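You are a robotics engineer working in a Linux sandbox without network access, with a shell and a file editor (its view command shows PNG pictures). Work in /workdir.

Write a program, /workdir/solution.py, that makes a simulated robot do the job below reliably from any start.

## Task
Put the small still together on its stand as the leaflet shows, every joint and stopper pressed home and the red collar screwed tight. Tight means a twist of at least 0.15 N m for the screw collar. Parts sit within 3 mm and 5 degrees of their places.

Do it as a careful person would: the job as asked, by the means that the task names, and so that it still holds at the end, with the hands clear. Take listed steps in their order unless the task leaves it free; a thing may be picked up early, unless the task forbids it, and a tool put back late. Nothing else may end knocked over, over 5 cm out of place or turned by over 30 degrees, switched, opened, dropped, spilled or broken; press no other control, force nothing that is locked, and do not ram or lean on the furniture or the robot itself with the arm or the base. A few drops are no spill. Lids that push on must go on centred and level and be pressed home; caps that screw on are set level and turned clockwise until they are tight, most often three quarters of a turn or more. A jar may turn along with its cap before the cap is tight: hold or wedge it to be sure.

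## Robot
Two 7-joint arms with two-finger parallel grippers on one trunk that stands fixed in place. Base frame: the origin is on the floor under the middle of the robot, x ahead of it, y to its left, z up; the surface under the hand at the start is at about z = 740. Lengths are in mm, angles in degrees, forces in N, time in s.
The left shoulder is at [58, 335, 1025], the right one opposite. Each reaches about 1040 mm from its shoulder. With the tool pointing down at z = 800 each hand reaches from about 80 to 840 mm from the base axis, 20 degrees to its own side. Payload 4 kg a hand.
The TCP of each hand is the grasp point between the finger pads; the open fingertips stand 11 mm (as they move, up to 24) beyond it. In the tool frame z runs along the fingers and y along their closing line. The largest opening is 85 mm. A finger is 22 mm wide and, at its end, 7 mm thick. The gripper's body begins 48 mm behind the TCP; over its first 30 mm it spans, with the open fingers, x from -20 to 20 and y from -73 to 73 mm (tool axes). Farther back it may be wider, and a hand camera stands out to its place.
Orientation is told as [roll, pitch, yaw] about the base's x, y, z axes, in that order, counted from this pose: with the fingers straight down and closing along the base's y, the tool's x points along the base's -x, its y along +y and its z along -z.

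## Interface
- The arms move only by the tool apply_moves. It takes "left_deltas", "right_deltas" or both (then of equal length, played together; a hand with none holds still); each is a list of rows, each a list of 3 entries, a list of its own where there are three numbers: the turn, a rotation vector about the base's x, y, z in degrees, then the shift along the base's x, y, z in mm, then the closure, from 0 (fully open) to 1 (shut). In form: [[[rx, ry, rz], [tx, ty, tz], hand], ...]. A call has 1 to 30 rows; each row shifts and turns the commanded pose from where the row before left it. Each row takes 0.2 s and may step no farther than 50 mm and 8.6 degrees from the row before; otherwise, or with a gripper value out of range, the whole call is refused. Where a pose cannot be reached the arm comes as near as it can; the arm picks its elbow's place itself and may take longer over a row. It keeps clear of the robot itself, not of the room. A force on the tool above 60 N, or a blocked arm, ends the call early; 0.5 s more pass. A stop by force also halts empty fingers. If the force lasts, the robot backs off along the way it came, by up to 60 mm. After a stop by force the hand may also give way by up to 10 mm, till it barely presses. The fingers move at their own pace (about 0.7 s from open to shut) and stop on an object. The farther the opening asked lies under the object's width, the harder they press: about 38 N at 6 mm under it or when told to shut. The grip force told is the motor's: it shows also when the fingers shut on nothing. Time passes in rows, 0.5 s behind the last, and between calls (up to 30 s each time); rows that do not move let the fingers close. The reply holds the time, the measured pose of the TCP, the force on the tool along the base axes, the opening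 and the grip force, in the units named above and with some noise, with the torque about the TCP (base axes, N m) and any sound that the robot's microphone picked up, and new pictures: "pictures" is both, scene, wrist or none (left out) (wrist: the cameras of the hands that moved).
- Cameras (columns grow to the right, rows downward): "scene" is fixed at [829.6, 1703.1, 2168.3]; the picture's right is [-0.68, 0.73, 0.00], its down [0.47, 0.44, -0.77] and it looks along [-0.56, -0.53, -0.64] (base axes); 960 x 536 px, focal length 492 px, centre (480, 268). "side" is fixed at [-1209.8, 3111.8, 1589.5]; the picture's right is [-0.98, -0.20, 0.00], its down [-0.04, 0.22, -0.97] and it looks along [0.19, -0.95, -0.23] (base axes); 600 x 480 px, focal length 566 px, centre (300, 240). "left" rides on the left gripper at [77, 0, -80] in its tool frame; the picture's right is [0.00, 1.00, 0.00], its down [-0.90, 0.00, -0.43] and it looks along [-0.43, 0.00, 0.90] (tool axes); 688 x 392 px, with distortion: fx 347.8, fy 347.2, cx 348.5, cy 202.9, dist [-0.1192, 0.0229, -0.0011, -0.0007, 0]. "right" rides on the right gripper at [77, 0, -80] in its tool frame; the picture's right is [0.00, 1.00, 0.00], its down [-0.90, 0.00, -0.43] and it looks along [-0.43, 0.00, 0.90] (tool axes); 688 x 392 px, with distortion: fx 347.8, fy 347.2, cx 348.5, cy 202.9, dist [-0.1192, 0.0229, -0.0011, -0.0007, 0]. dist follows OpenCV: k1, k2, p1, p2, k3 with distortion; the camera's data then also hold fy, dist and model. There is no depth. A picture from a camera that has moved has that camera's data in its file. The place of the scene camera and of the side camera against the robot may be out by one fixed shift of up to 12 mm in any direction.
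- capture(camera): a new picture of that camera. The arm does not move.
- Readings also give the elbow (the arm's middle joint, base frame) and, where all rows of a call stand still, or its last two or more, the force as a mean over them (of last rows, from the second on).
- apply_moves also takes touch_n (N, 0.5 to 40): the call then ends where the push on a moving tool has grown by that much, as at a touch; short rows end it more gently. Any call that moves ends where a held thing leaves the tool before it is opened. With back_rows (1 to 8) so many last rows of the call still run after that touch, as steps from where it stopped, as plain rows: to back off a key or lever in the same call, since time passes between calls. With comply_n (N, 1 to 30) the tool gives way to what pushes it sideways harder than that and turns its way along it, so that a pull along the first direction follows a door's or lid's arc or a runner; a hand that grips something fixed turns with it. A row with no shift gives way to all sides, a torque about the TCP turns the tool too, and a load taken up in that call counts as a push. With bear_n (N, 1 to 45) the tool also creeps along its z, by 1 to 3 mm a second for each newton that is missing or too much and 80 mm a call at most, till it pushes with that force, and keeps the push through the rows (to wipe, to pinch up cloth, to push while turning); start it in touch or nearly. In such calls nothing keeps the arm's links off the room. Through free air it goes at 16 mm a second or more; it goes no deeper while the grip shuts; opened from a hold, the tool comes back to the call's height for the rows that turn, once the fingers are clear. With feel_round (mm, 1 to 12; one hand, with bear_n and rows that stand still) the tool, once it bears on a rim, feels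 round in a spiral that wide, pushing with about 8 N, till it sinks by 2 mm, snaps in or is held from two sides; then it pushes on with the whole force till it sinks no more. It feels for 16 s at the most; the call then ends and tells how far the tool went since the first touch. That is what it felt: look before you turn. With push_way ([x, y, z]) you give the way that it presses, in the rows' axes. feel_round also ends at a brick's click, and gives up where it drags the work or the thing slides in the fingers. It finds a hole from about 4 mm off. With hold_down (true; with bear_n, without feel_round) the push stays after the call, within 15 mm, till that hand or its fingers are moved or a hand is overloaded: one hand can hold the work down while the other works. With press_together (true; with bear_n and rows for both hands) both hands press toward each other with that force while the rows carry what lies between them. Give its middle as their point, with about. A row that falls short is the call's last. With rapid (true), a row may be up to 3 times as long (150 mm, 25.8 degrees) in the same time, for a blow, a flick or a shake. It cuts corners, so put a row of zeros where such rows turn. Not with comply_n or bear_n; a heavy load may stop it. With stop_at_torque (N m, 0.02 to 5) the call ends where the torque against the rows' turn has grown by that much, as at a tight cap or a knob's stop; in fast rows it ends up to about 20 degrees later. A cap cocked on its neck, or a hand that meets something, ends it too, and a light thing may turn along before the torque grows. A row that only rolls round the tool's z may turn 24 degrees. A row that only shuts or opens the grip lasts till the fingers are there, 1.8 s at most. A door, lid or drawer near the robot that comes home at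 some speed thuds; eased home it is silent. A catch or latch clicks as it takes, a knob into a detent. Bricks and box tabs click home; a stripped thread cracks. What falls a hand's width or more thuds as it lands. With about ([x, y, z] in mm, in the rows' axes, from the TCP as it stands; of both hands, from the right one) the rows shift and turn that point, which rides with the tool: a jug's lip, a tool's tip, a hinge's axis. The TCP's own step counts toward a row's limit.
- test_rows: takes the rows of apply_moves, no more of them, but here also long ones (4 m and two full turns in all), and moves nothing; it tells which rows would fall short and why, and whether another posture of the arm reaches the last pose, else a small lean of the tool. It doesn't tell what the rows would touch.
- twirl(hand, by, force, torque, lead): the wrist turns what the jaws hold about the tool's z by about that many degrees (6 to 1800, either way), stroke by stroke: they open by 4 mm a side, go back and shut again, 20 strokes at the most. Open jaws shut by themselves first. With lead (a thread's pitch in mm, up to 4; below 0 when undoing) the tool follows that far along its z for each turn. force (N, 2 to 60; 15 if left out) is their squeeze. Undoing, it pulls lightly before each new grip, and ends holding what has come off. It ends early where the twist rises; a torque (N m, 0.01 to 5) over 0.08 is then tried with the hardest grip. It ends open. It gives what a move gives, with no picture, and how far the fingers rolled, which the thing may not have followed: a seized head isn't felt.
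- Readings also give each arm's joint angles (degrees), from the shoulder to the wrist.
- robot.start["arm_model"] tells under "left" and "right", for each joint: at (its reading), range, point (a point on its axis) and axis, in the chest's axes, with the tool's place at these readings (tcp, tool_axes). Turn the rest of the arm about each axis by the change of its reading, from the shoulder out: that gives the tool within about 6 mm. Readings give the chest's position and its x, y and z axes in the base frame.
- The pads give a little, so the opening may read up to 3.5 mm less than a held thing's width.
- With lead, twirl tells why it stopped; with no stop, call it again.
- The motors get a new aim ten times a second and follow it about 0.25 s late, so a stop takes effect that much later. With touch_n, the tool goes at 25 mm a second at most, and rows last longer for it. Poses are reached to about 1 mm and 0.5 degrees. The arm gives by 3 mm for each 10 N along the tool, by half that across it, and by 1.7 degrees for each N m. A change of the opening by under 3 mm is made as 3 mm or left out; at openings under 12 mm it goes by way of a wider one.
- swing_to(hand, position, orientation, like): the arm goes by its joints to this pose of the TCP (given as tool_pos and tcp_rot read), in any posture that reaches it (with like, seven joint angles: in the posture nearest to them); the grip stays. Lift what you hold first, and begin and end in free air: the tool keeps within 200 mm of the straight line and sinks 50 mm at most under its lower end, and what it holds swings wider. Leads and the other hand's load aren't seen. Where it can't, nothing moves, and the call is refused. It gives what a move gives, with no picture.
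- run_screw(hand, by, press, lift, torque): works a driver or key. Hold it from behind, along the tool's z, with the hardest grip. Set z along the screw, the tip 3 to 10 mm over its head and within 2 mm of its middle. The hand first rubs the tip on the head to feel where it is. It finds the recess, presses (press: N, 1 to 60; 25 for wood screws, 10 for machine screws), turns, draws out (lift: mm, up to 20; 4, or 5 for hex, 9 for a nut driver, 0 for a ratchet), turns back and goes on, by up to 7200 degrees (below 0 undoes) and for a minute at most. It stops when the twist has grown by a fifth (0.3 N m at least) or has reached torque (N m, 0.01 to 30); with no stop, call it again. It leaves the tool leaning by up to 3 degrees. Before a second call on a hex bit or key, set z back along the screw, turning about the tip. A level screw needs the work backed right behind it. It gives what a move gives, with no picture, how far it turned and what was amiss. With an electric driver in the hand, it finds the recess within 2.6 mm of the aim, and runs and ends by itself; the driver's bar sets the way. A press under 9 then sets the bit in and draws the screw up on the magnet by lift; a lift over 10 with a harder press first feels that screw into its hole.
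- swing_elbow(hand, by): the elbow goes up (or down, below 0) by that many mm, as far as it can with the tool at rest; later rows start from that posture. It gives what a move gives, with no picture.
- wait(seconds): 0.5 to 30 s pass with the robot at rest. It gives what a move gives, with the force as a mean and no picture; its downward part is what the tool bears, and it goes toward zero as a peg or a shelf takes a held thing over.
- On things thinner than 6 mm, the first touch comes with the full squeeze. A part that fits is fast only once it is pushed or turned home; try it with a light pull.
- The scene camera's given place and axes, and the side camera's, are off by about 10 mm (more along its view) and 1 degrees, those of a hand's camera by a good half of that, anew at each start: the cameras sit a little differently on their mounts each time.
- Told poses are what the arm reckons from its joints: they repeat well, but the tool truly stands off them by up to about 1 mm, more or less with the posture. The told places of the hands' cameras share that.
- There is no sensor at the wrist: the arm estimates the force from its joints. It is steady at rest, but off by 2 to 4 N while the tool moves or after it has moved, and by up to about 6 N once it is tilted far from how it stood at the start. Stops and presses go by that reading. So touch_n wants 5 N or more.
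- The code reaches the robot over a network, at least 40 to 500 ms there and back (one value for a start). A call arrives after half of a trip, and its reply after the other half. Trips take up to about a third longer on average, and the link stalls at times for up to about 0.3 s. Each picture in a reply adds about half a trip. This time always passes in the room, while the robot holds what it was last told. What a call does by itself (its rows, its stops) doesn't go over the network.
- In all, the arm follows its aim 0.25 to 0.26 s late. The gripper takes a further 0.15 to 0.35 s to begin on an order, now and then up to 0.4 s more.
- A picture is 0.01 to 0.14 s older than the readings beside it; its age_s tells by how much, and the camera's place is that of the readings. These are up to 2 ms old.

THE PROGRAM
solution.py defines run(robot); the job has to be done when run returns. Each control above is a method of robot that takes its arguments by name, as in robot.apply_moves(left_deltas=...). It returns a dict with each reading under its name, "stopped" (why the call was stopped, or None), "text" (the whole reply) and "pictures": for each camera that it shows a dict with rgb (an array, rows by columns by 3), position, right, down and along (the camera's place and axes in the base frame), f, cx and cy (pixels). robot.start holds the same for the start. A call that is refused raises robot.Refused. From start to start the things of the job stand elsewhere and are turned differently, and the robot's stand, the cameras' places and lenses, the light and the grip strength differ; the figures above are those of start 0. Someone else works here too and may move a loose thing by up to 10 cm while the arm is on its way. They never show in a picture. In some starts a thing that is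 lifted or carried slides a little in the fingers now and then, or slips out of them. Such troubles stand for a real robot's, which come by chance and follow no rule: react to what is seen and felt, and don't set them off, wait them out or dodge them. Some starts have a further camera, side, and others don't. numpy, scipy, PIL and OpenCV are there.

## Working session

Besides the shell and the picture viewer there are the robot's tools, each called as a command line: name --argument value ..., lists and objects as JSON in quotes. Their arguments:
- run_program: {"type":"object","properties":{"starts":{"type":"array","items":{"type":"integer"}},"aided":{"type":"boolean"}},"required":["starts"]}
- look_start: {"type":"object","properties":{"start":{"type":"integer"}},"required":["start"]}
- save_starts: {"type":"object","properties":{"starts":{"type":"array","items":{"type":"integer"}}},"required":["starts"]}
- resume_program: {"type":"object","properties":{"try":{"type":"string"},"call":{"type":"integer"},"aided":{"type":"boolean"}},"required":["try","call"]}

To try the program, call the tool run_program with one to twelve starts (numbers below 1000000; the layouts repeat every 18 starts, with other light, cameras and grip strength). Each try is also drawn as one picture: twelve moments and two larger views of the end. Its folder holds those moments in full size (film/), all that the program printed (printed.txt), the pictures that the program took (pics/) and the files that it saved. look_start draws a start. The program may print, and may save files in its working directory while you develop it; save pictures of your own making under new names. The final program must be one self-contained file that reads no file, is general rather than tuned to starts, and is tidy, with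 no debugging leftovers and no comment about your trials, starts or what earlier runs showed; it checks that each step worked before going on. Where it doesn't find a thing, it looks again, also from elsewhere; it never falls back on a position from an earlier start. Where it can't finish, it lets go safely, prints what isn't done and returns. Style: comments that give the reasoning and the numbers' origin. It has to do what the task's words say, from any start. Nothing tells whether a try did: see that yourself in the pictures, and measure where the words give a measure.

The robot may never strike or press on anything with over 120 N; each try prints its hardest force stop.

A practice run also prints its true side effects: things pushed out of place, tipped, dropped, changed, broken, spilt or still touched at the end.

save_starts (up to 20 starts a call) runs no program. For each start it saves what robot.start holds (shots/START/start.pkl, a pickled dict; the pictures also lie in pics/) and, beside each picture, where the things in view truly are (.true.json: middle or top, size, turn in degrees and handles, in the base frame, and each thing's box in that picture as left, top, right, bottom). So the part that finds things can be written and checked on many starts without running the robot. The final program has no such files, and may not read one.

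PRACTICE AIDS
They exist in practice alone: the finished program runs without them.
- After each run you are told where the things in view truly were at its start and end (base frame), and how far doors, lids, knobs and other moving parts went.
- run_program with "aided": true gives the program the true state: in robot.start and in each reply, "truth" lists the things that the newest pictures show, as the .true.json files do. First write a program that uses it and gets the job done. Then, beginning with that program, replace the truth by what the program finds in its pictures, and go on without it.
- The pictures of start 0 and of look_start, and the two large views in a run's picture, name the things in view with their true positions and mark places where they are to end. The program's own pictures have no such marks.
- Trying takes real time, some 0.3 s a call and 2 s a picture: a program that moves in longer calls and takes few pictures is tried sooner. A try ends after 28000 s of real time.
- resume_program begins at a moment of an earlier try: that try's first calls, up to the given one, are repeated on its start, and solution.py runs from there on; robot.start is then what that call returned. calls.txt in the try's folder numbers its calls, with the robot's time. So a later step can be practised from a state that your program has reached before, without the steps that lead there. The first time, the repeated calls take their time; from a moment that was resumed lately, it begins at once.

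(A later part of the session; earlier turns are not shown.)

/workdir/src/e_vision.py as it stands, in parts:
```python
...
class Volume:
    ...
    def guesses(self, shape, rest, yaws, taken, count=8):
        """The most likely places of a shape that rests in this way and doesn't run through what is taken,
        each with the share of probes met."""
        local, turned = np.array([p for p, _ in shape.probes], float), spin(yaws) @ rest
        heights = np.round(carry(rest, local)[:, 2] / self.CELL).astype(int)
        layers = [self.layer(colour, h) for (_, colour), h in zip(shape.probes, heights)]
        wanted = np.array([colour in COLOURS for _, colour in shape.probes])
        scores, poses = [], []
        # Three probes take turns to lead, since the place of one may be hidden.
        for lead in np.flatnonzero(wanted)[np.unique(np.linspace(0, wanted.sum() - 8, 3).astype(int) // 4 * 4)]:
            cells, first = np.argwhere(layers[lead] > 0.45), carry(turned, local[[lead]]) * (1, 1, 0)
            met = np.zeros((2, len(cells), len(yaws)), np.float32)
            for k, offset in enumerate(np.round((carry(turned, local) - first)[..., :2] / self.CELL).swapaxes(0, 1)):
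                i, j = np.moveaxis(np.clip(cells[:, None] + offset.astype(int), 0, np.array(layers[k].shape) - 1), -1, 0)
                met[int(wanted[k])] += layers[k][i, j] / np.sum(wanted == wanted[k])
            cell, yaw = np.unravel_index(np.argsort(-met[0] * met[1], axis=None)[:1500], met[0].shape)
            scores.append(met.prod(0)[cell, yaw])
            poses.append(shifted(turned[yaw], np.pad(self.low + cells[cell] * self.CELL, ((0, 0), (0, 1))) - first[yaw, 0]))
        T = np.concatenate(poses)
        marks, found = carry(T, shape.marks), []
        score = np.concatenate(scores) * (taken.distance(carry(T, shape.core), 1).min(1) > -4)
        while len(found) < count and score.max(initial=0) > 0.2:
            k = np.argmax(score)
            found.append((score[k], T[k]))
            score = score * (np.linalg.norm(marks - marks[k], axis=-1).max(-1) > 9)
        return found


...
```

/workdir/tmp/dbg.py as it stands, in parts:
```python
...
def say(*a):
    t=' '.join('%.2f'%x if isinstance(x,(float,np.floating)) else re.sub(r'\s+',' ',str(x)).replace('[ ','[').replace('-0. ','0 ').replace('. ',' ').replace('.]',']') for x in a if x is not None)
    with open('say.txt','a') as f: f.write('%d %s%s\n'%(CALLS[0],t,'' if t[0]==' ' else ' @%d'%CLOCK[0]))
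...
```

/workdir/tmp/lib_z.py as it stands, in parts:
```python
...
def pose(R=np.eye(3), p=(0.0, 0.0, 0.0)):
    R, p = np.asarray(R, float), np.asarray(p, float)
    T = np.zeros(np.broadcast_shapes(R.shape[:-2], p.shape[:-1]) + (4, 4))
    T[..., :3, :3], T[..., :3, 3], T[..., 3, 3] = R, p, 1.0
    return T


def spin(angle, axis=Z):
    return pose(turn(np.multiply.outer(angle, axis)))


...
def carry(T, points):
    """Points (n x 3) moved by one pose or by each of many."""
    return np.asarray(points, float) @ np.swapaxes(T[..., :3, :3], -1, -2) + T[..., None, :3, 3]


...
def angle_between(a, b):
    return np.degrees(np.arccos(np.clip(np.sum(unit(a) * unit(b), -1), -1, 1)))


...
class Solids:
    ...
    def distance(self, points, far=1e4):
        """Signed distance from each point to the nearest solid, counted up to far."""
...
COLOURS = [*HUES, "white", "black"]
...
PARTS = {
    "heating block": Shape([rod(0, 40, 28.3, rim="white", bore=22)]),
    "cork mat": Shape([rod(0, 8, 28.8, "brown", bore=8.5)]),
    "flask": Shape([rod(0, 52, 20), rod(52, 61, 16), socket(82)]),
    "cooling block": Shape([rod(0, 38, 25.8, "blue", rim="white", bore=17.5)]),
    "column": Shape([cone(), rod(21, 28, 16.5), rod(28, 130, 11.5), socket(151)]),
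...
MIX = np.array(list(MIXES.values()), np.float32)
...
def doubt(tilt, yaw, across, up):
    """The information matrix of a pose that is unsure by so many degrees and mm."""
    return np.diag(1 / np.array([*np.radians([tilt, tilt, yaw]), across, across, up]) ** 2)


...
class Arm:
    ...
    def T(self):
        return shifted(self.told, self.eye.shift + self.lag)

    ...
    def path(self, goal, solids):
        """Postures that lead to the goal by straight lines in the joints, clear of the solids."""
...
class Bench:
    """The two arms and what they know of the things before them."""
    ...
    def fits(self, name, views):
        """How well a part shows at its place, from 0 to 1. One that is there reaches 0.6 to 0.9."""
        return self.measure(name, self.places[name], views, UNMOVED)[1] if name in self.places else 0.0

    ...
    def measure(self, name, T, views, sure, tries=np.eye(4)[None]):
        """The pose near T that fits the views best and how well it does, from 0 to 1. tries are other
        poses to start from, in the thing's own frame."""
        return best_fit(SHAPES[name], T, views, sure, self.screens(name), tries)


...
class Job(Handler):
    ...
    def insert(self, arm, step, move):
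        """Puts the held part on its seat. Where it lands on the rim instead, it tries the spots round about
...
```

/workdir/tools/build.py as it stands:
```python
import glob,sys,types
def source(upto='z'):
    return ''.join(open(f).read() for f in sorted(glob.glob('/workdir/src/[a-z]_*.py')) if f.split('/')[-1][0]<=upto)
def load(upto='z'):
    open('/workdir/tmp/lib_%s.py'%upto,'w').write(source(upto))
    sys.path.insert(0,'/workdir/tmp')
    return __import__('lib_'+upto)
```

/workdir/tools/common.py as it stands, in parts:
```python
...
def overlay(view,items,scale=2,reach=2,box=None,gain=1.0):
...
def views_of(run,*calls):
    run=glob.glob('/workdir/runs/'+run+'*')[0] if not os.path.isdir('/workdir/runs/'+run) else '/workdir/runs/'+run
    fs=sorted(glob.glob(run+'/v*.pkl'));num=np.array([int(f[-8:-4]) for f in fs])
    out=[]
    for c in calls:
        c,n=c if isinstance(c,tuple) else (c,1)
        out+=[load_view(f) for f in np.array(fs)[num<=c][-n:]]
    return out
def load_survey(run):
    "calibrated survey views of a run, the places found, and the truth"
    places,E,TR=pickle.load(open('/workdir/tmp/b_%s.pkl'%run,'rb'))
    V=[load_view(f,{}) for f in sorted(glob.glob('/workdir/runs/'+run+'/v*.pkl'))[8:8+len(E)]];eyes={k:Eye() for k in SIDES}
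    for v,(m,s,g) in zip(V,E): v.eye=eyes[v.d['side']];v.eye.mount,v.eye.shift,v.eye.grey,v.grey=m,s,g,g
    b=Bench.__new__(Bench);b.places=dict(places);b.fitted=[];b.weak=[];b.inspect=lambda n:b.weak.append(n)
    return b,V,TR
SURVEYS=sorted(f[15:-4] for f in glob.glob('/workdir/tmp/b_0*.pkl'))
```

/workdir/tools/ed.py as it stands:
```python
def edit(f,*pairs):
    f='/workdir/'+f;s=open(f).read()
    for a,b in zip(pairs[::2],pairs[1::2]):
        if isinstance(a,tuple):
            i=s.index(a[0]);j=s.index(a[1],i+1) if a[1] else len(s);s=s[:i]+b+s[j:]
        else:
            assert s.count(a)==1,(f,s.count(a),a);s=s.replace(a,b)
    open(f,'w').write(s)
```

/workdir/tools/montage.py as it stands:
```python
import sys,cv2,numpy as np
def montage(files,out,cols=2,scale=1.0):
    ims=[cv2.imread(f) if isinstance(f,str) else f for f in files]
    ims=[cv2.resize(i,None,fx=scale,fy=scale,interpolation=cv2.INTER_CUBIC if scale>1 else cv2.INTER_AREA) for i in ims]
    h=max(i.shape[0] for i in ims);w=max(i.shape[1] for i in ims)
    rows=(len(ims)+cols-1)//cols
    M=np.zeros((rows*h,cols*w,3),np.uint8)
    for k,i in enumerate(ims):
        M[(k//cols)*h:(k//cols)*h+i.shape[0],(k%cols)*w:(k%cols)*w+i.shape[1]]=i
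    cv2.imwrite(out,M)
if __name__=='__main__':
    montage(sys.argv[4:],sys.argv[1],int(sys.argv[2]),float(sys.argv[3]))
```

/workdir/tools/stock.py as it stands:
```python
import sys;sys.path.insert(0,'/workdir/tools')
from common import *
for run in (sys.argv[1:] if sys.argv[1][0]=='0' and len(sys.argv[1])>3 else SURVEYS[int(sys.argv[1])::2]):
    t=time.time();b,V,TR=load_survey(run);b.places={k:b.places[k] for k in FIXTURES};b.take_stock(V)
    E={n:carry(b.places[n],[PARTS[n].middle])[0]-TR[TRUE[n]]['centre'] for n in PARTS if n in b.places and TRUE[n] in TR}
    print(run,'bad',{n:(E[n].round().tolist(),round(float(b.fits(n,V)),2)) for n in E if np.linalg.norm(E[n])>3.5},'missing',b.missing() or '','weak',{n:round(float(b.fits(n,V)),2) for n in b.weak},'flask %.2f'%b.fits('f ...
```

View /workdir/tmp/m.png

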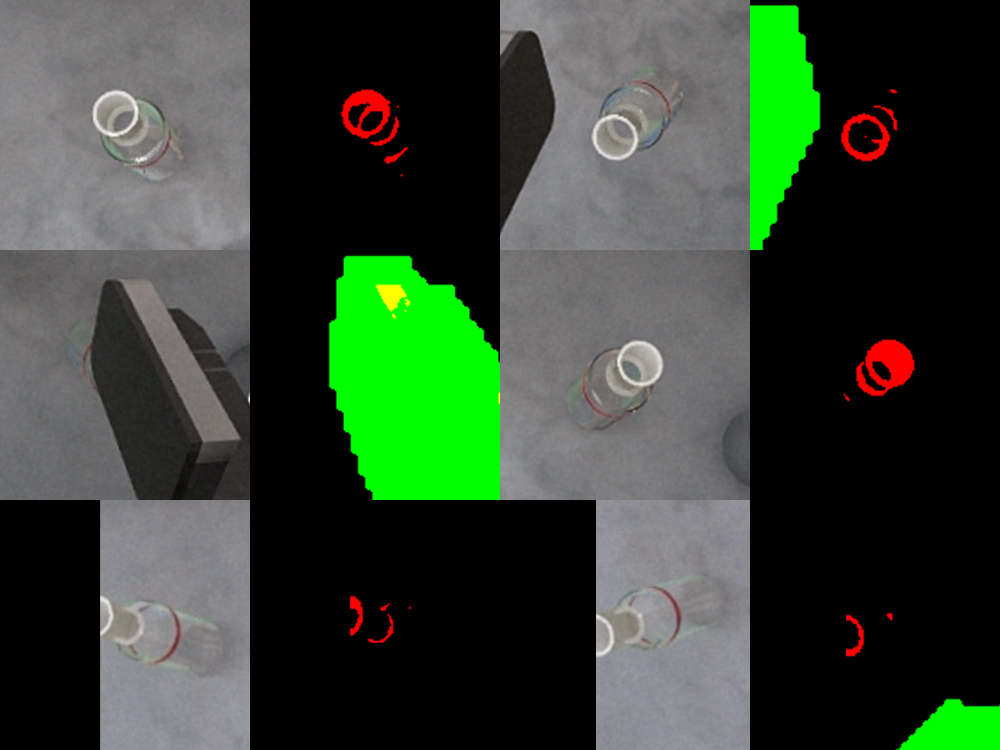

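```bash
cd /workdir && PYTHONPATH=tools python - <<'EOF'
from ed import edit
edit('src/e_vision.py',
'''        local, turned = np.array([p for p, _ in shape.probes], float), spin(yaws) @ rest
''','''        if np.abs(carry(rest, shape.marks)[:, :2]).max() < 1:
            yaws = np.array([0, 45.0])  # an upright round part is the same all round
        local, turned = np.array([p for p, _ in shape.probes], float), spin(yaws) @ rest
''',
'''            met = np.zeros((2, len(cells)''','''            cells = cells[taken.distance(np.c_[self.low + cells * self.CELL, np.full(len(cells), heights[lead] * self.CELL)], 2) > 0]
            met = np.zeros((2, len(cells)''')
edit('tools/build.py',"""    open('/workdir/tmp/lib_%s.py'%upto,'w').write(source(upto))
""","""    import os;t='/workdir/tmp/lib%d.tmp'%os.getpid();open(t,'w').write(source(upto));os.replace(t,'/workdir/tmp/lib_%s.py'%upto)
""")
EOF
(timeout 560 python tools/stock.py 0 > tmp/a1.txt 2>&1 &  timeout 560 python tools/stock.py 1 > tmp/a2.txt 2>&1; wait); cat tmp/a1.txt tmp/a2.txt
```

```text
010_start0 bad {'gauze': ([-1.0, 1.0, -4.0], 0.64)} missing  weak {'condenser': 0.55} flask 0.74 15s
010_start13 bad {'cooling block': ([-2.0, 2.0, 3.0], 0.8), 'gauze': ([-1.0, 1.0, -4.0], 0.72)} missing  weak {'condenser': 0.59} flask 0.72 15s
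015_start19 bad {} missing  weak {} flask 0.81 14s
015_start21 bad {'gauze': ([1.0, -0.0, -4.0], 0.74)} missing  weak {} flask 0.72 14s
015_start26 bad {} missing  weak {'gauze': 0.51} flask 0.72 15s
015_start28 bad {} missing  weak {} flask 0.71 14s
015_start32 bad {'gauze': ([-1.0, -0.0, -4.0], 0.68)} missing  weak {} flask 0.71 14s
015_start34 bad {} missing  weak {'drying tube': 0.72} flask 0.71 68s
010_start12 bad {} missing  weak {} flask 0.65 13s
010_start8 bad {'gauze': ([-2.0, -0.0, -4.0], 0.58)} missing  weak {'gauze': 0.58} flask 0.74 14s
015_start20 bad {'gauze': ([2.0, 0.0, -4.0], 0.65)} missing  weak {} flask 0.78 14s
015_start25 bad {'drying tube': ([-3.0, -0.0, 2.0], 0.75)} missing  weak {} flask 0.69 15s
015_start27 bad {} missing  weak {} flask 0.71 16s
015_start31 bad {} missing  weak {} flask 0.67 15s
015_start33 bad {'gauze': ([2.0, 0.0, -4.0], 0.68)} missing  weak {} flask 0.75 14s
015_start35 bad {'gauze': ([1.0, 1.0, -4.0], 0.67)} missing  weak {} flask 0.75 14s
```

```bash
cd /workdir && for d in runs/015*; do echo "== $d: $(grep -c . $d/say.txt)"; grep '!!' $d/say.txt | cut -c1-110; done; grep -h "after" runs/015*/say.txt runs/013*/say.txt runs/014*/say.txt | wc -l
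```

```text
== runs/015_start19: 58
206 !! the cork mat didn't stay in its place @433
250 !! the cork mat wasn't found @531
293 !! the cork mat wasn't found @625
336 !! the cork mat wasn't found @718
402 !! the cork mat isn't where it was @864
== runs/015_start20: 75
191 !! the fingers didn't get hold of the flask @500
218 !! the flask and its seat can't be made out @571
258 !! the fingers didn't get hold of the flask @666
286 !! the flask and its seat can't be made out @738
326 !! the fingers didn't get hold of the flask @838
== runs/015_start21: 39
191 !! the cork mat didn't stay in its place @426
226 !! the cork mat wasn't found @502
259 !! the cork mat wasn't found @573
303 !! the cork mat wasn't found @679
338 !! the cork mat wasn't found @754
== runs/015_start25: 57
88 !! the heating block and its seat can't be made out @193
202 !! the cork mat didn't stay in its place @395
219 !! the cork mat isn't where it was @423
254 !! the cork mat wasn't found @493
288 !! the cork mat wasn't found @562
333 !! the cork mat wasn't found @663
== runs/015_start26: 60
169 !! the cork mat and its seat can't be made out @379
241 !! the cork mat didn't stay in its place @521
278 !! the cork mat wasn't found @605
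324 !! the cork mat wasn't found @714
370 !! the cork mat wasn't found @818
== runs/015_start27: 41
146 !! the cork mat didn't stay in its place @294
195 !! the cork mat wasn't found @409
242 !! the cork mat wasn't found @511
287 !! the cork mat wasn't found @610
323 !! the cork mat wasn't found @682
== runs/015_start28: 75
88 !! the heating block and its seat can't be made out @196
143 !! the heating block and its seat can't be made out @320
234 !! the cork mat isn't where it was @512
291 !! the cork mat didn't stay in its place @622
318 !! no way was found to take the cork mat @678
318 !! no way was found to take the cork mat @678
318 !! no way was found to take the cork mat @678
== runs/015_start31: 184
66 !! the heating block slipped out of the fingers @151
710 !! the bush slipped out of the fingers @1407
775 !! no way was found to take the bush @1553
775 !! no way was found to take the bush @1553
775 !! no way was found to take the bush @1553
775 !! no way was found to take the bush @1553
== runs/015_start32: 38
155 !! the cork mat didn't stay in its place @337
202 !! the cork mat wasn't found @449
235 !! the cork mat wasn't found @517
279 !! the cork mat wasn't found @620
322 !! the cork mat wasn't found @716
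== runs/015_start33: 46
71 !! the heating block isn't where it was @165
161 !! the cork mat didn't stay in its place @346
205 !! the cork mat wasn't found @454
246 !! the cork mat wasn't found @550
289 !! the cork mat wasn't found @651
324 !! the cork mat wasn't found @729
== runs/015_start34: 2
== runs/015_start35: 2
45
```

```bash
cd /workdir && python - <<'EOF'
import glob,re,collections
D=collections.defaultdict(list)
for f in sorted(glob.glob('runs/01[0345]*/say.txt')):
    cur=None
    for l in open(f):
        m=re.match(r'\d+ ([a-z ]+) (left|right) (True|False)',l)
        if m: cur=m.group(1)
        if ' after ' in l or 'pressed on' in l: D[cur].append(f[5:8]+'/'+f.split('start')[1].split('/')[0]+' '+l.strip().replace('   after','').replace('err',' e'))
for k,v in D.items():
    print(k);[print('   ',x) for x in v]
EOF
```

```text
heating block
    010/0 107  after 0.80 [0.2 0.5 -2.4] 0.27  e[0.3 1.2 -2.6] t0
    010/12 84  after 0.82 [-0.1 -0.6 -2.1] 0.10  e[-0.4 -0.3 -2.3] t0
    010/13 96  after 0.77 [-0.6 1.1 -1.2] 0.12  e[-1.9 1.9 -1.9] t0
    010/8 201  after 0.74 [-0.1 0.9 -1.9] 0.18  e[-1.2 0.4 -2.6] t0
    015/19 115  after 0.81 [-1.7 1 -2.6] 0.81  e[-1.3 1.2 -3.7] t0
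    015/20 133  after 0.87 [-2 1.4 -1.1] 0.28  e[-1 1.6 -3.6] t0
    015/21 134  after 0.73 [1.2 0.9 -1.7] 0.47  e[1.5 0.6 -2.3] t0
    015/25 148  after 0.58 [0.1 0 0.2] 0.58  e[-1.1 -0.6 0.3] t0
    015/26 105  after 0.64 [-0.2 -0.5 -0.2] 0.84  e[0.3 1 -0.7] t0
    015/27 88  after 0.75 [0.9 -0.4 -1 ] 0.77  e[0.2 0.1 -1.6] t0
    015/28 203  after 0.39 [0 -0.6 0.1] 1.07  e[0.1 -0.5 -0.9] t0
    015/28 215  after 0.69 [1.5 0.5 1.7] 0.66  e[1 0.6 0.7] t0
    015/31 138  after 0.83 [-1.6 0.9 -2.7] 0.19  e[-1.3 0.3 -2.6] t0
    015/32 90  after 0.68 [0.2 0.5 -2.3] 0.06  e[-0.7 0.1 -2.9] t0
    015/33 109  after 0.53 [-1.2 -0.5 -0.8] 0.46  e[0.9 0 -1.2] t0
cork mat
    010/0 170  after 0.57 [0.5 -0.7 -1.7] 0.07  e[0.9 -1.1 -1.9] t0
    010/12 119  after 0.33 [-0.4 -0.1 -1.6] 0.10  e[-0.8 0.2 -1.7] t0
    010/13 128  after 0.11 [0.2 1.4 0.1] 0.02  e[-1.4 2.2 -0.6] t0
    010/13 135  after 0.26 [0.2 0.1 -0.2] 0.33  e[-1.3 0.8 -0.9] t0
    010/8 272  after 0.40 [0.3 -0.7 -0.6] 0.19  e[0.2 -1.2 -1.4] t0
    015/19 179  after 0.19 [0.3 1 -2.1] 0.22  e[0.9 1.1 -3.3] t0
    015/19 194  after 0.26 [-0.8 -1.1 1 ] 1.05  e[-0.1 -1.1 -0.2] t0
    015/20 168  after 0.49 [-1.1 -0.5 0.4] 1.61  e[-0.3 -0.5 -2.1] t0
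    015/21 166  after 0.39 [-0.8 -0.9 -0.9] 0.17  e[-0.5 -1 -1.6] t0
    015/21 179  after 0.25 [-0.2 -1.3 -0.2] 0.92  e[0 -1.5 -0.9] t0
    015/25 180  after 0.22 [-0.4 0.7 -0.4] 0.52  e[-1.1 0.2 -0.3] t0
    015/25 190  after 0.23 [0.7 0.2 0 ] 1.07  e[0.1 -0.3 0.1] t0
    015/26 220  after 0.25 [-1.2 -0.1 -1 ] 0.62  e[-1 1.5 -1.6] t0
    015/26 230  after 0.19 [0 -0.9 0.5] 1.21  e[0.2 0.6 -0.1] t0
    015/27 123  after 0.19 [-0.9 -0.7 -1.9] 1.10  e[-2 -0.2 -2.6] t0
    015/27 134  after 0.18 [0.1 -0.3 0 ] 0.69  e[-0.9 0.2 -0.6] t0
    015/28 269  after 0.31 [1.2 0 12.2] 1.52  e[0 1 1.2] t17
    015/28 279  after 0.15 [2.4 1.3 14.9] 5.88  e[1.4 2.4 3.8] t17
    015/31 190  after 0.49 [-0.4 1.5 -0.7] 1.18  e[-0.3 0.7 -0.6] t0
    015/32 128  after 0.35 [0.9 -0.8 0.2] 1.36  e[-0.2 -1.2 -0.4] t0
    015/32 143  after 0.20 [-0.1 -0.4 6.2] 0.37  e[-1.3 -0.8 5.6] t0
    015/33 137  after 0.24 [-0.2 0.5 -1.2] 0.81  e[0.9 0.9 -1.6] t0
    015/33 149  after 0.23 [-0.1 -0.3 -0.3] 1.19  e[0.9 0 -0.8] t0
flask
    010/0 207  after 0.60 [0 -0.8 1.8] 0.62  e[0 -0.5 1.6] t0
    010/12 154  after 0.61 [0.1 -0.9 2.3] 0.62  e[-0.5 -0.8 2.2] t0
    010/13 166  after 0.44 [0.1 0.5 1.7] 0.44  e[-0.4 1 1 ] t0
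    010/8 304  after 0.66 [0.3 -0.5 2.2] 0.58  e[-0.4 -1.1 1.4] t0
    015/31 227  after 0.57 [-0.7 0.3 2.2] 2.08  e[-0.1 0.1 2.3] t0
cooling block
    010/0 239  after 0.71 [-0.5 0.7 -0.6] 0.13  e[-0.1 0.4 -0.9] t0
    010/12 192  after 0.70 [0.5 -0.1 -0.3] 0.08  e[0.2 0.2 -0.5] t0
    010/13 204  after 0.70 [1 0.2 0.4] 0.12  e[-0.6 1 -0.3] t0
    010/8 334  after 0.74 [0.6 -0.4 0.6] 0.58  e[-0.3 -1 -0.2] t0
    015/31 257  after 0.71 [-0.9 1.7 0.3] 0.39  e[-0.7 1.1 0.4] t0
column
    010/0 283  after 0.18 [0 1.5 -0.2] 0.22  e[0.2 1.9 -0.9] t0
    010/0 290  after 0.54 [-1.3 -0.8 -0.1] 0.94  e[0 -0.3 -0.8] t0
    010/12 241  after 0.62 [0.5 -3 1.3] 1.36  e[-0.1 -0.9 0.6] t0
    010/13 252  after 0.01 [1.2 -0.1 -0.8] 0.14  e[-0.4 0.7 -1.9] t0
    010/13 260  after 0.50 [-1.3 -1.5 0.9] 0.65  e[-1.8 -0.6 -0.3] t0
    010/8 380  after 0.43 [-0.6 0.1 1.2] 0.13  e[-1.6 -0.4 -0.1] t0
receiver
    010/0 323  after 0.62 [0.8 0.2 1.7] 0.70  e[1.5 0.2 1.5] t0
    010/12 273  after 0.71 [0 -0.2 0.7] 0.50  e[0.5 -0.2 0.5] t0
    010/13 296  after 0.42 [1 1.7 -0.9] 0.20  e[-0.6 1.4 -1.6] t0
    010/8 409  after 0.63 [0.5 -0.5 2.4] 0.55  e[-0.7 -1.4 1.7] t0
    015/31 328  after 0.76 [-1.5 1.4 2 ] 1.92  e[-0.5 0.5 2.1] t0
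gauze
    010/0 357  after 0.53 [0.7 2.5 -0.1] 0.08  e[0.7 2.2 -0.8] t0
    010/12 304  after 0.23 [2.8 -1.2 -0.3] 0.24  e[2.4 -1.8 -0.9] t0
    010/12 313  after 0.70 [0.7 0.3 0 ] 0.12  e[0.5 -0.4 -0.7] t0
    010/13 329  after 0.23 [3.8 -0.7 -0.1] 0.22  e[3.2 0.1 -1.3] t0
    010/13 338  after 0.62 [-0.1 0 0.5] 0.29  e[-0.2 0.8 -0.7] t0
    010/8 445  after 0.58 [-2.2 -0.5 -0.6] 0.27  e[-2.4 -0.9 -1.8] t0
    015/31 361  after 0.64 [-0.5 2.2 -1.2] 0.90  e[0.1 0.9 -1.6] t0
adaptor
    010/0 409  after 0.67 [0.3 -0.4 2.8] 0.33  e[0.7 0 3.2] t1
sleeve
    010/0 452  after 0.82 [2 -0.8 -1.5] 0.54  e[0.4 1 -1.2] t0
    015/31 496  after 0.80 [-0.1 0.1 -1.7] 1.02  e[0.5 -1 -1.1] t0
condenser
    010/0 496  after 0.50 [1.3 0.1 0.3] 0.18  e[1.7 0.8 -0.5] t0
drying tube
    010/0 534  after 0.20 [0.7 -1.3 2.2] 0.12  e[-3 6.3 2.4] t5
    010/0 545  after 0.07 [-2 1.4 -0.8] 0.05  e[-5.6 9.1 -0.6] t5
    010/0 574  pressed on True -0.49
bridge
    010/0 1063  after 0.57 [1.6 -0.8 0 ] 0.21  e[-0.3 0.8 -1.4] t0
    010/0 1083  pressed on True -0.29
    013/0 663  after 0.53 [-1.3 -1.5 -0.7] 0.57  e[0.2 -0.1 -2.2] t1
    013/0 683  pressed on -0.20
    015/31 634  after 0.16 [0.6 0 0.5] 0.29  e[-0.6 1.2 -0.9] t1
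    015/31 644  after 0.54 [1.9 0.2 -1.3] 1.24  e[-0.5 0.5 -1.4] t1
    015/31 658  pressed on -0.02
plug
    010/0 1132  after 0.03 [0.4 -0.9 1.3] 0.01  e[-2.2 0.8 0.3] t1
    010/0 1140  after 0.76 [2.5 -2.2 -0.3] 0.13  e[-0.1 -0.6 -1.3] t1
    010/0 1165  pressed on True -0.23
bush
    010/0 1233  after 0.43 [1.5 -0.3 1.1] 0.09  e[1.9 3.4 -4.1] t35
    010/0 1265  pressed on True 1.70
    013/0 755  after 0.69 [1.5 -1.3 -0.1] 1.24  e[1 0.5 0.2] t0
    013/0 770  pressed on -2.11
stopper
    010/0 1311  after 0.60 [0.4 -2.1 -0.6] 0.12  e[0.7 0.5 -0.4] t1
collar
    010/0 1427  note stops so far: 1, the hardest at 67 N | stopped (right hand): the force on the tool passed its limit at 67 N (the readings are from after the stop); the commanded pose is now the measured one
    010/0 1427 !! the right arm was stopped (right hand): the force on the tool passed its limit at 67 N (the readings are from after the stop); the commanded pose is now the measured one @2534
    010/0 1454  note stops so far: 2, the hardest at 67 N | stopped (right hand): the force on the tool passed its limit at 62 N (the readings are from after the stop); the commanded pose is now the measured one
    010/0 1454 !! the right arm was stopped (right hand): the force on the tool passed its limit at 62 N (the readings are from after the stop); the commanded pose is now the measured one @2586
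    010/0 1481  note stops so far: 3, the hardest at 67 N | stopped (right hand): the force on the tool passed its limit at 62 N (the readings are from after the stop); the commanded pose is now the measured one
    010/0 1481 !! the right arm was stopped (right hand): the force on the tool passed its limit at 62 N (the readings are from after the stop); the commanded pose is now the measured one @2639
    010/0 1507  note stops so far: 4, the hardest at 67 N | stopped (right hand): the force on the tool passed its limit at 63 N (the readings are from after the stop); the commanded pose is now the measured one
    010/0 1507 !! the right arm was stopped (right hand): the force on the tool passed its limit at 63 N (the readings are from after the stop); the commanded pose is now the measured one @2689
    010/0 1534  note stops so far: 5, the hardest at 67 N | stopped (right hand): the force on the tool passed its limit at 63 N (the readings are from after the stop); the commanded pose is now the measured one
    010/0 1534 !! the right arm was stopped (right hand): the force on the tool passed its limit at 63 N (the readings are from after the stop); the commanded pose is now the measured one @2741
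    010/0 1561  note stops so far: 6, the hardest at 67 N | stopped (right hand): the force on the tool passed its limit at 63 N (the readings are from after the stop); the commanded pose is now the measured one
    010/0 1561 !! the right arm was stopped (right hand): the force on the tool passed its limit at 63 N (the readings are from after the stop); the commanded pose is now the measured one @2794
    013/0 841  after 0.68 [0.4 -2.4 0.8] 0.21  e[0.8 0.3 0 ] t1
thermometer
    013/0 903  after 0.69 [0.7 -1.9 -0.6] 0.91  e[0.8 1.1 7.7] t0
    013/0 911  pressed on -4.97
    013/0 913  after 0.67 [0.7 -1.9 -0.6] 0.97  e[0.9 1.2 7.7] t0
    013/0 921  pressed on -4.14
    013/0 923  after 0.68 [0.4 -2 -0.5] 0.86  e[0.5 0.9 7.8] t0
    013/0 931  pressed on -5.52
    013/0 933  after 0.67 [0.9 -1.7 -0.5] 0.61  e[0.8 1.1 7.8] t0
    013/0 941  pressed on -4.41
    013/0 943  after 0.72 [0.6 -2 -0.4] 0.80  e[0.7 0.9 7.9] t0
    013/0 951  pressed on -5.55
    014/0 903  after 0.73 [0.8 -2.3 4.9] 0.54  e[0.6 0.3 4 ] t1
    014/0 919  pressed on 0.03
    014/0 945  pressed on 0.83
    014/0 975  pressed on -1.62
```

```bash
cd /workdir && cat > tmp/cork.py <<'EOF'
import sys;sys.path.insert(0,'/workdir/tools')
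from common import *
ims=[]
for run,a,c in [(19,179,194),(21,166,179),(25,180,190),(26,220,230),(27,123,134),(28,269,279),(32,128,143),(33,137,149)]:
    for V in (views_of('015_start%d'%run,a),views_of('015_start%d'%run,(c,3))):
        b=Bench.__new__(Bench);b.places=V[-1].d['places'];T=b.places['cork mat']
        tries=pose(p=np.outer(np.arange(0,16,5.0),Z))
        F,s=b.measure('cork mat',T,V,doubt(1.5,3,2,2),tries)
        print(run,len(V),'%.2f'%s,F[:3,3]-T[:3,3],'%.1f'%angle_between(F[:3,2],Z),end=' | ')
        ims+=[overlay(v,[(PARTS['cork mat'],F)],3,box=(T[:3,3],48,170)) for v in V]
    print()
montage(ims,'tmp/m.png',8)
EOF
timeout 300 python tmp/cork.py
```

```text
19 1 0.59 [ 0.43  0.27 -0.9 ] 0.6 | 19 3 0.27 [-0.89 -1.1   0.28] 1.1 | 
21 1 0.66 [-0.62 -0.81 -0.42] 0.2 | 21 3 0.33 [-0.36 -1.21  0.06] 0.1 | 
25 1 0.52 [0.47 0.42 0.87] 1.3 | 25 3 0.30 [-0.11  0.18 -0.54] 1.2 | 
26 1 0.50 [-0.26 -0.85 -0.5 ] 0.3 | 26 3 0.32 [ 0.15 -0.83 -0.02] 0.6 | 
27 1 0.51 [-0.42 -0.57 -1.39] 1.0 | 27 3 0.28 [ 0.08 -0.31 -0.09] 0.3 | 
28 1 0.55 [ 1.18 -0.24 12.6 ] 1.0 | 28 3 0.14 [-0.01 -0.27  7.4 ] 3.0 | 
32 1 0.43 [ 0.96 -0.78  0.17] 1.2 | 32 3 0.23 [ 0.12 -0.56 -0.34] 0.6 | 
33 1 0.58 [-0.56 -0.49  0.38] 1.2 | 33 3 0.30 [-0.05 -0.26 -0.28] 0.8 | 
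```

View /workdir/tmp/m.png

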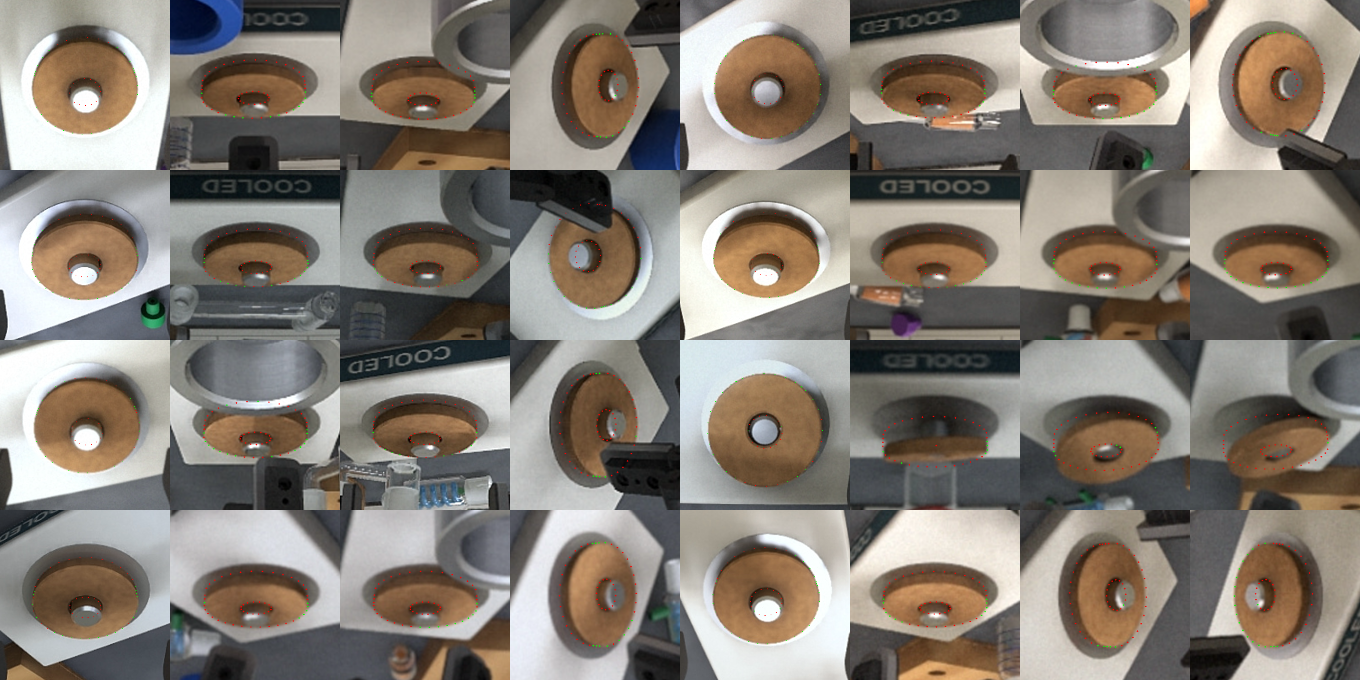

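```bash
cd /workdir && cat > tmp/cork2.py <<'EOF'
import sys;sys.path.insert(0,'/workdir/tools')
from common import *
import lib_z as L
A=[]
for run,a,c in [(19,179,194),(21,166,179),(25,180,190),(26,220,230),(27,123,134),(32,128,143),(33,137,149)]:
    A+=[views_of('015_start%d'%run,a),views_of('015_start%d'%run,(c,3))]
S=[load_survey(r) for r in SURVEYS[::2]]
cop=L.MIX[COLOURS.index('copper')].copy()
for m,m2 in [((0.9,0.1,-0.7),cop),((0.71,0,-0.71),)*2,((1.0,0.1,-1.1),)*2,((1.3,0.1,-1.4),)*2,((1.3,0.1,-1.4),(1.0,0,-1.5)),((1.4,0.1,-1.3),(1.0,0,-1.5))]:
    L.MIX[COLOURS.index('brown')]=m;L.MIX[COLOURS.index('copper')]=m2;o=[];e=[]
    for V in A:
        b=Bench.__new__(Bench);b.places=V[-1].d['places'];T=b.places['cork mat']
        F,s=b.measure('cork mat',T,V,doubt(1.5,3,2,2),pose(p=np.outer(np.arange(0,16,5.0),Z)));o.append(s);e.append(F[2,3]-T[2,3])
    print(m,m2);print('  ',np.array(o),np.array(e).round(1))
    for n in ('cork mat','drying tube'): print('  ',n,np.array([b.fits(n,V) for b,V,TR in S]))
EOF
timeout 300 python tmp/cork2.py
```

```text
(0.9, 0.1, -0.7) [ 0.3 -0.2 -0.9]
   [0.59 0.27 0.66 0.33 0.52 0.3  0.5  0.32 0.51 0.28 0.43 0.23 0.58 0.3 ] [-0.9  0.3 -0.4  0.1  0.9 -0.5 -0.5 -0.  -1.4 -0.1  0.2 -0.3  0.4 -0.3]
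   cork mat [0.69 0.69 0.7  0.69 0.71 0.76 0.76 0.82]
   drying tube [0.74 0.82 0.79 0.74 0.75 0.74 0.68 0.72]
(0.71, 0, -0.71) (0.71, 0, -0.71)
   [0.46 0.36 0.47 0.44 0.44 0.28 0.51 0.26 0.36 0.35 0.43 0.27 0.51 0.34] [-1.3  1.3 -0.2  0.3  0.5 -0.4 -0.4  0.2 -1.3  0.4  0.5  0.1 -0.2 -0.2]
   cork mat [0.5  0.51 0.48 0.52 0.5  0.58 0.59 0.55]
   drying tube [0.66 0.73 0.69 0.62 0.67 0.66 0.54 0.62]
(1.0, 0.1, -1.1) (1.0, 0.1, -1.1)
   [0.64 0.56 0.7  0.63 0.61 0.45 0.67 0.48 0.62 0.55 0.66 0.51 0.69 0.55] [-1.   1.3 -0.2  0.4  0.6 -0.3 -0.3  0.3 -1.2  0.6  0.5  0.2 -0.2  0.2]
   cork mat [0.63 0.66 0.66 0.71 0.68 0.75 0.73 0.73]
   drying tube [0.72 0.8  0.75 0.7  0.72 0.68 0.63 0.69]
(1.3, 0.1, -1.4) (1.3, 0.1, -1.4)
   [0.66 0.62 0.72 0.66 0.66 0.5  0.71 0.55 0.67 0.6  0.71 0.59 0.71 0.62] [-1.4  1.4  0.2  1.   0.6 -0.2 -0.3  0.5 -0.7  0.7  0.5  0.5 -0.2 -0.1]
   cork mat [0.64 0.66 0.67 0.73 0.7  0.75 0.74 0.74]
   drying tube [0.73 0.81 0.75 0.71 0.74 0.69 0.66 0.7 ]
(1.3, 0.1, -1.4) (1.0, 0, -1.5)
   [0.68 0.63 0.73 0.68 0.67 0.5  0.71 0.56 0.67 0.6  0.71 0.6  0.74 0.63] [-0.6  1.1 -0.2  0.6  0.7 -0.2 -0.2  0.5 -0.7  0.7  0.6  0.4 -0.  -0. ]
   cork mat [0.64 0.66 0.67 0.73 0.7  0.75 0.74 0.74]
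   drying tube [0.72 0.8  0.76 0.71 0.74 0.7  0.66 0.7 ]
(1.4, 0.1, -1.3) (1.0, 0, -1.5)
   [0.65 0.6  0.73 0.63 0.64 0.47 0.69 0.55 0.61 0.56 0.7  0.56 0.71 0.58] [-0.6  1.5  0.   0.7  0.6 -0.1 -0.3  0.4 -0.7  0.6  0.4  0.4 -0.1 -0. ]
   cork mat [0.65 0.68 0.71 0.73 0.72 0.77 0.76 0.79]
   drying tube [0.74 0.82 0.78 0.74 0.75 0.73 0.69 0.72]
```

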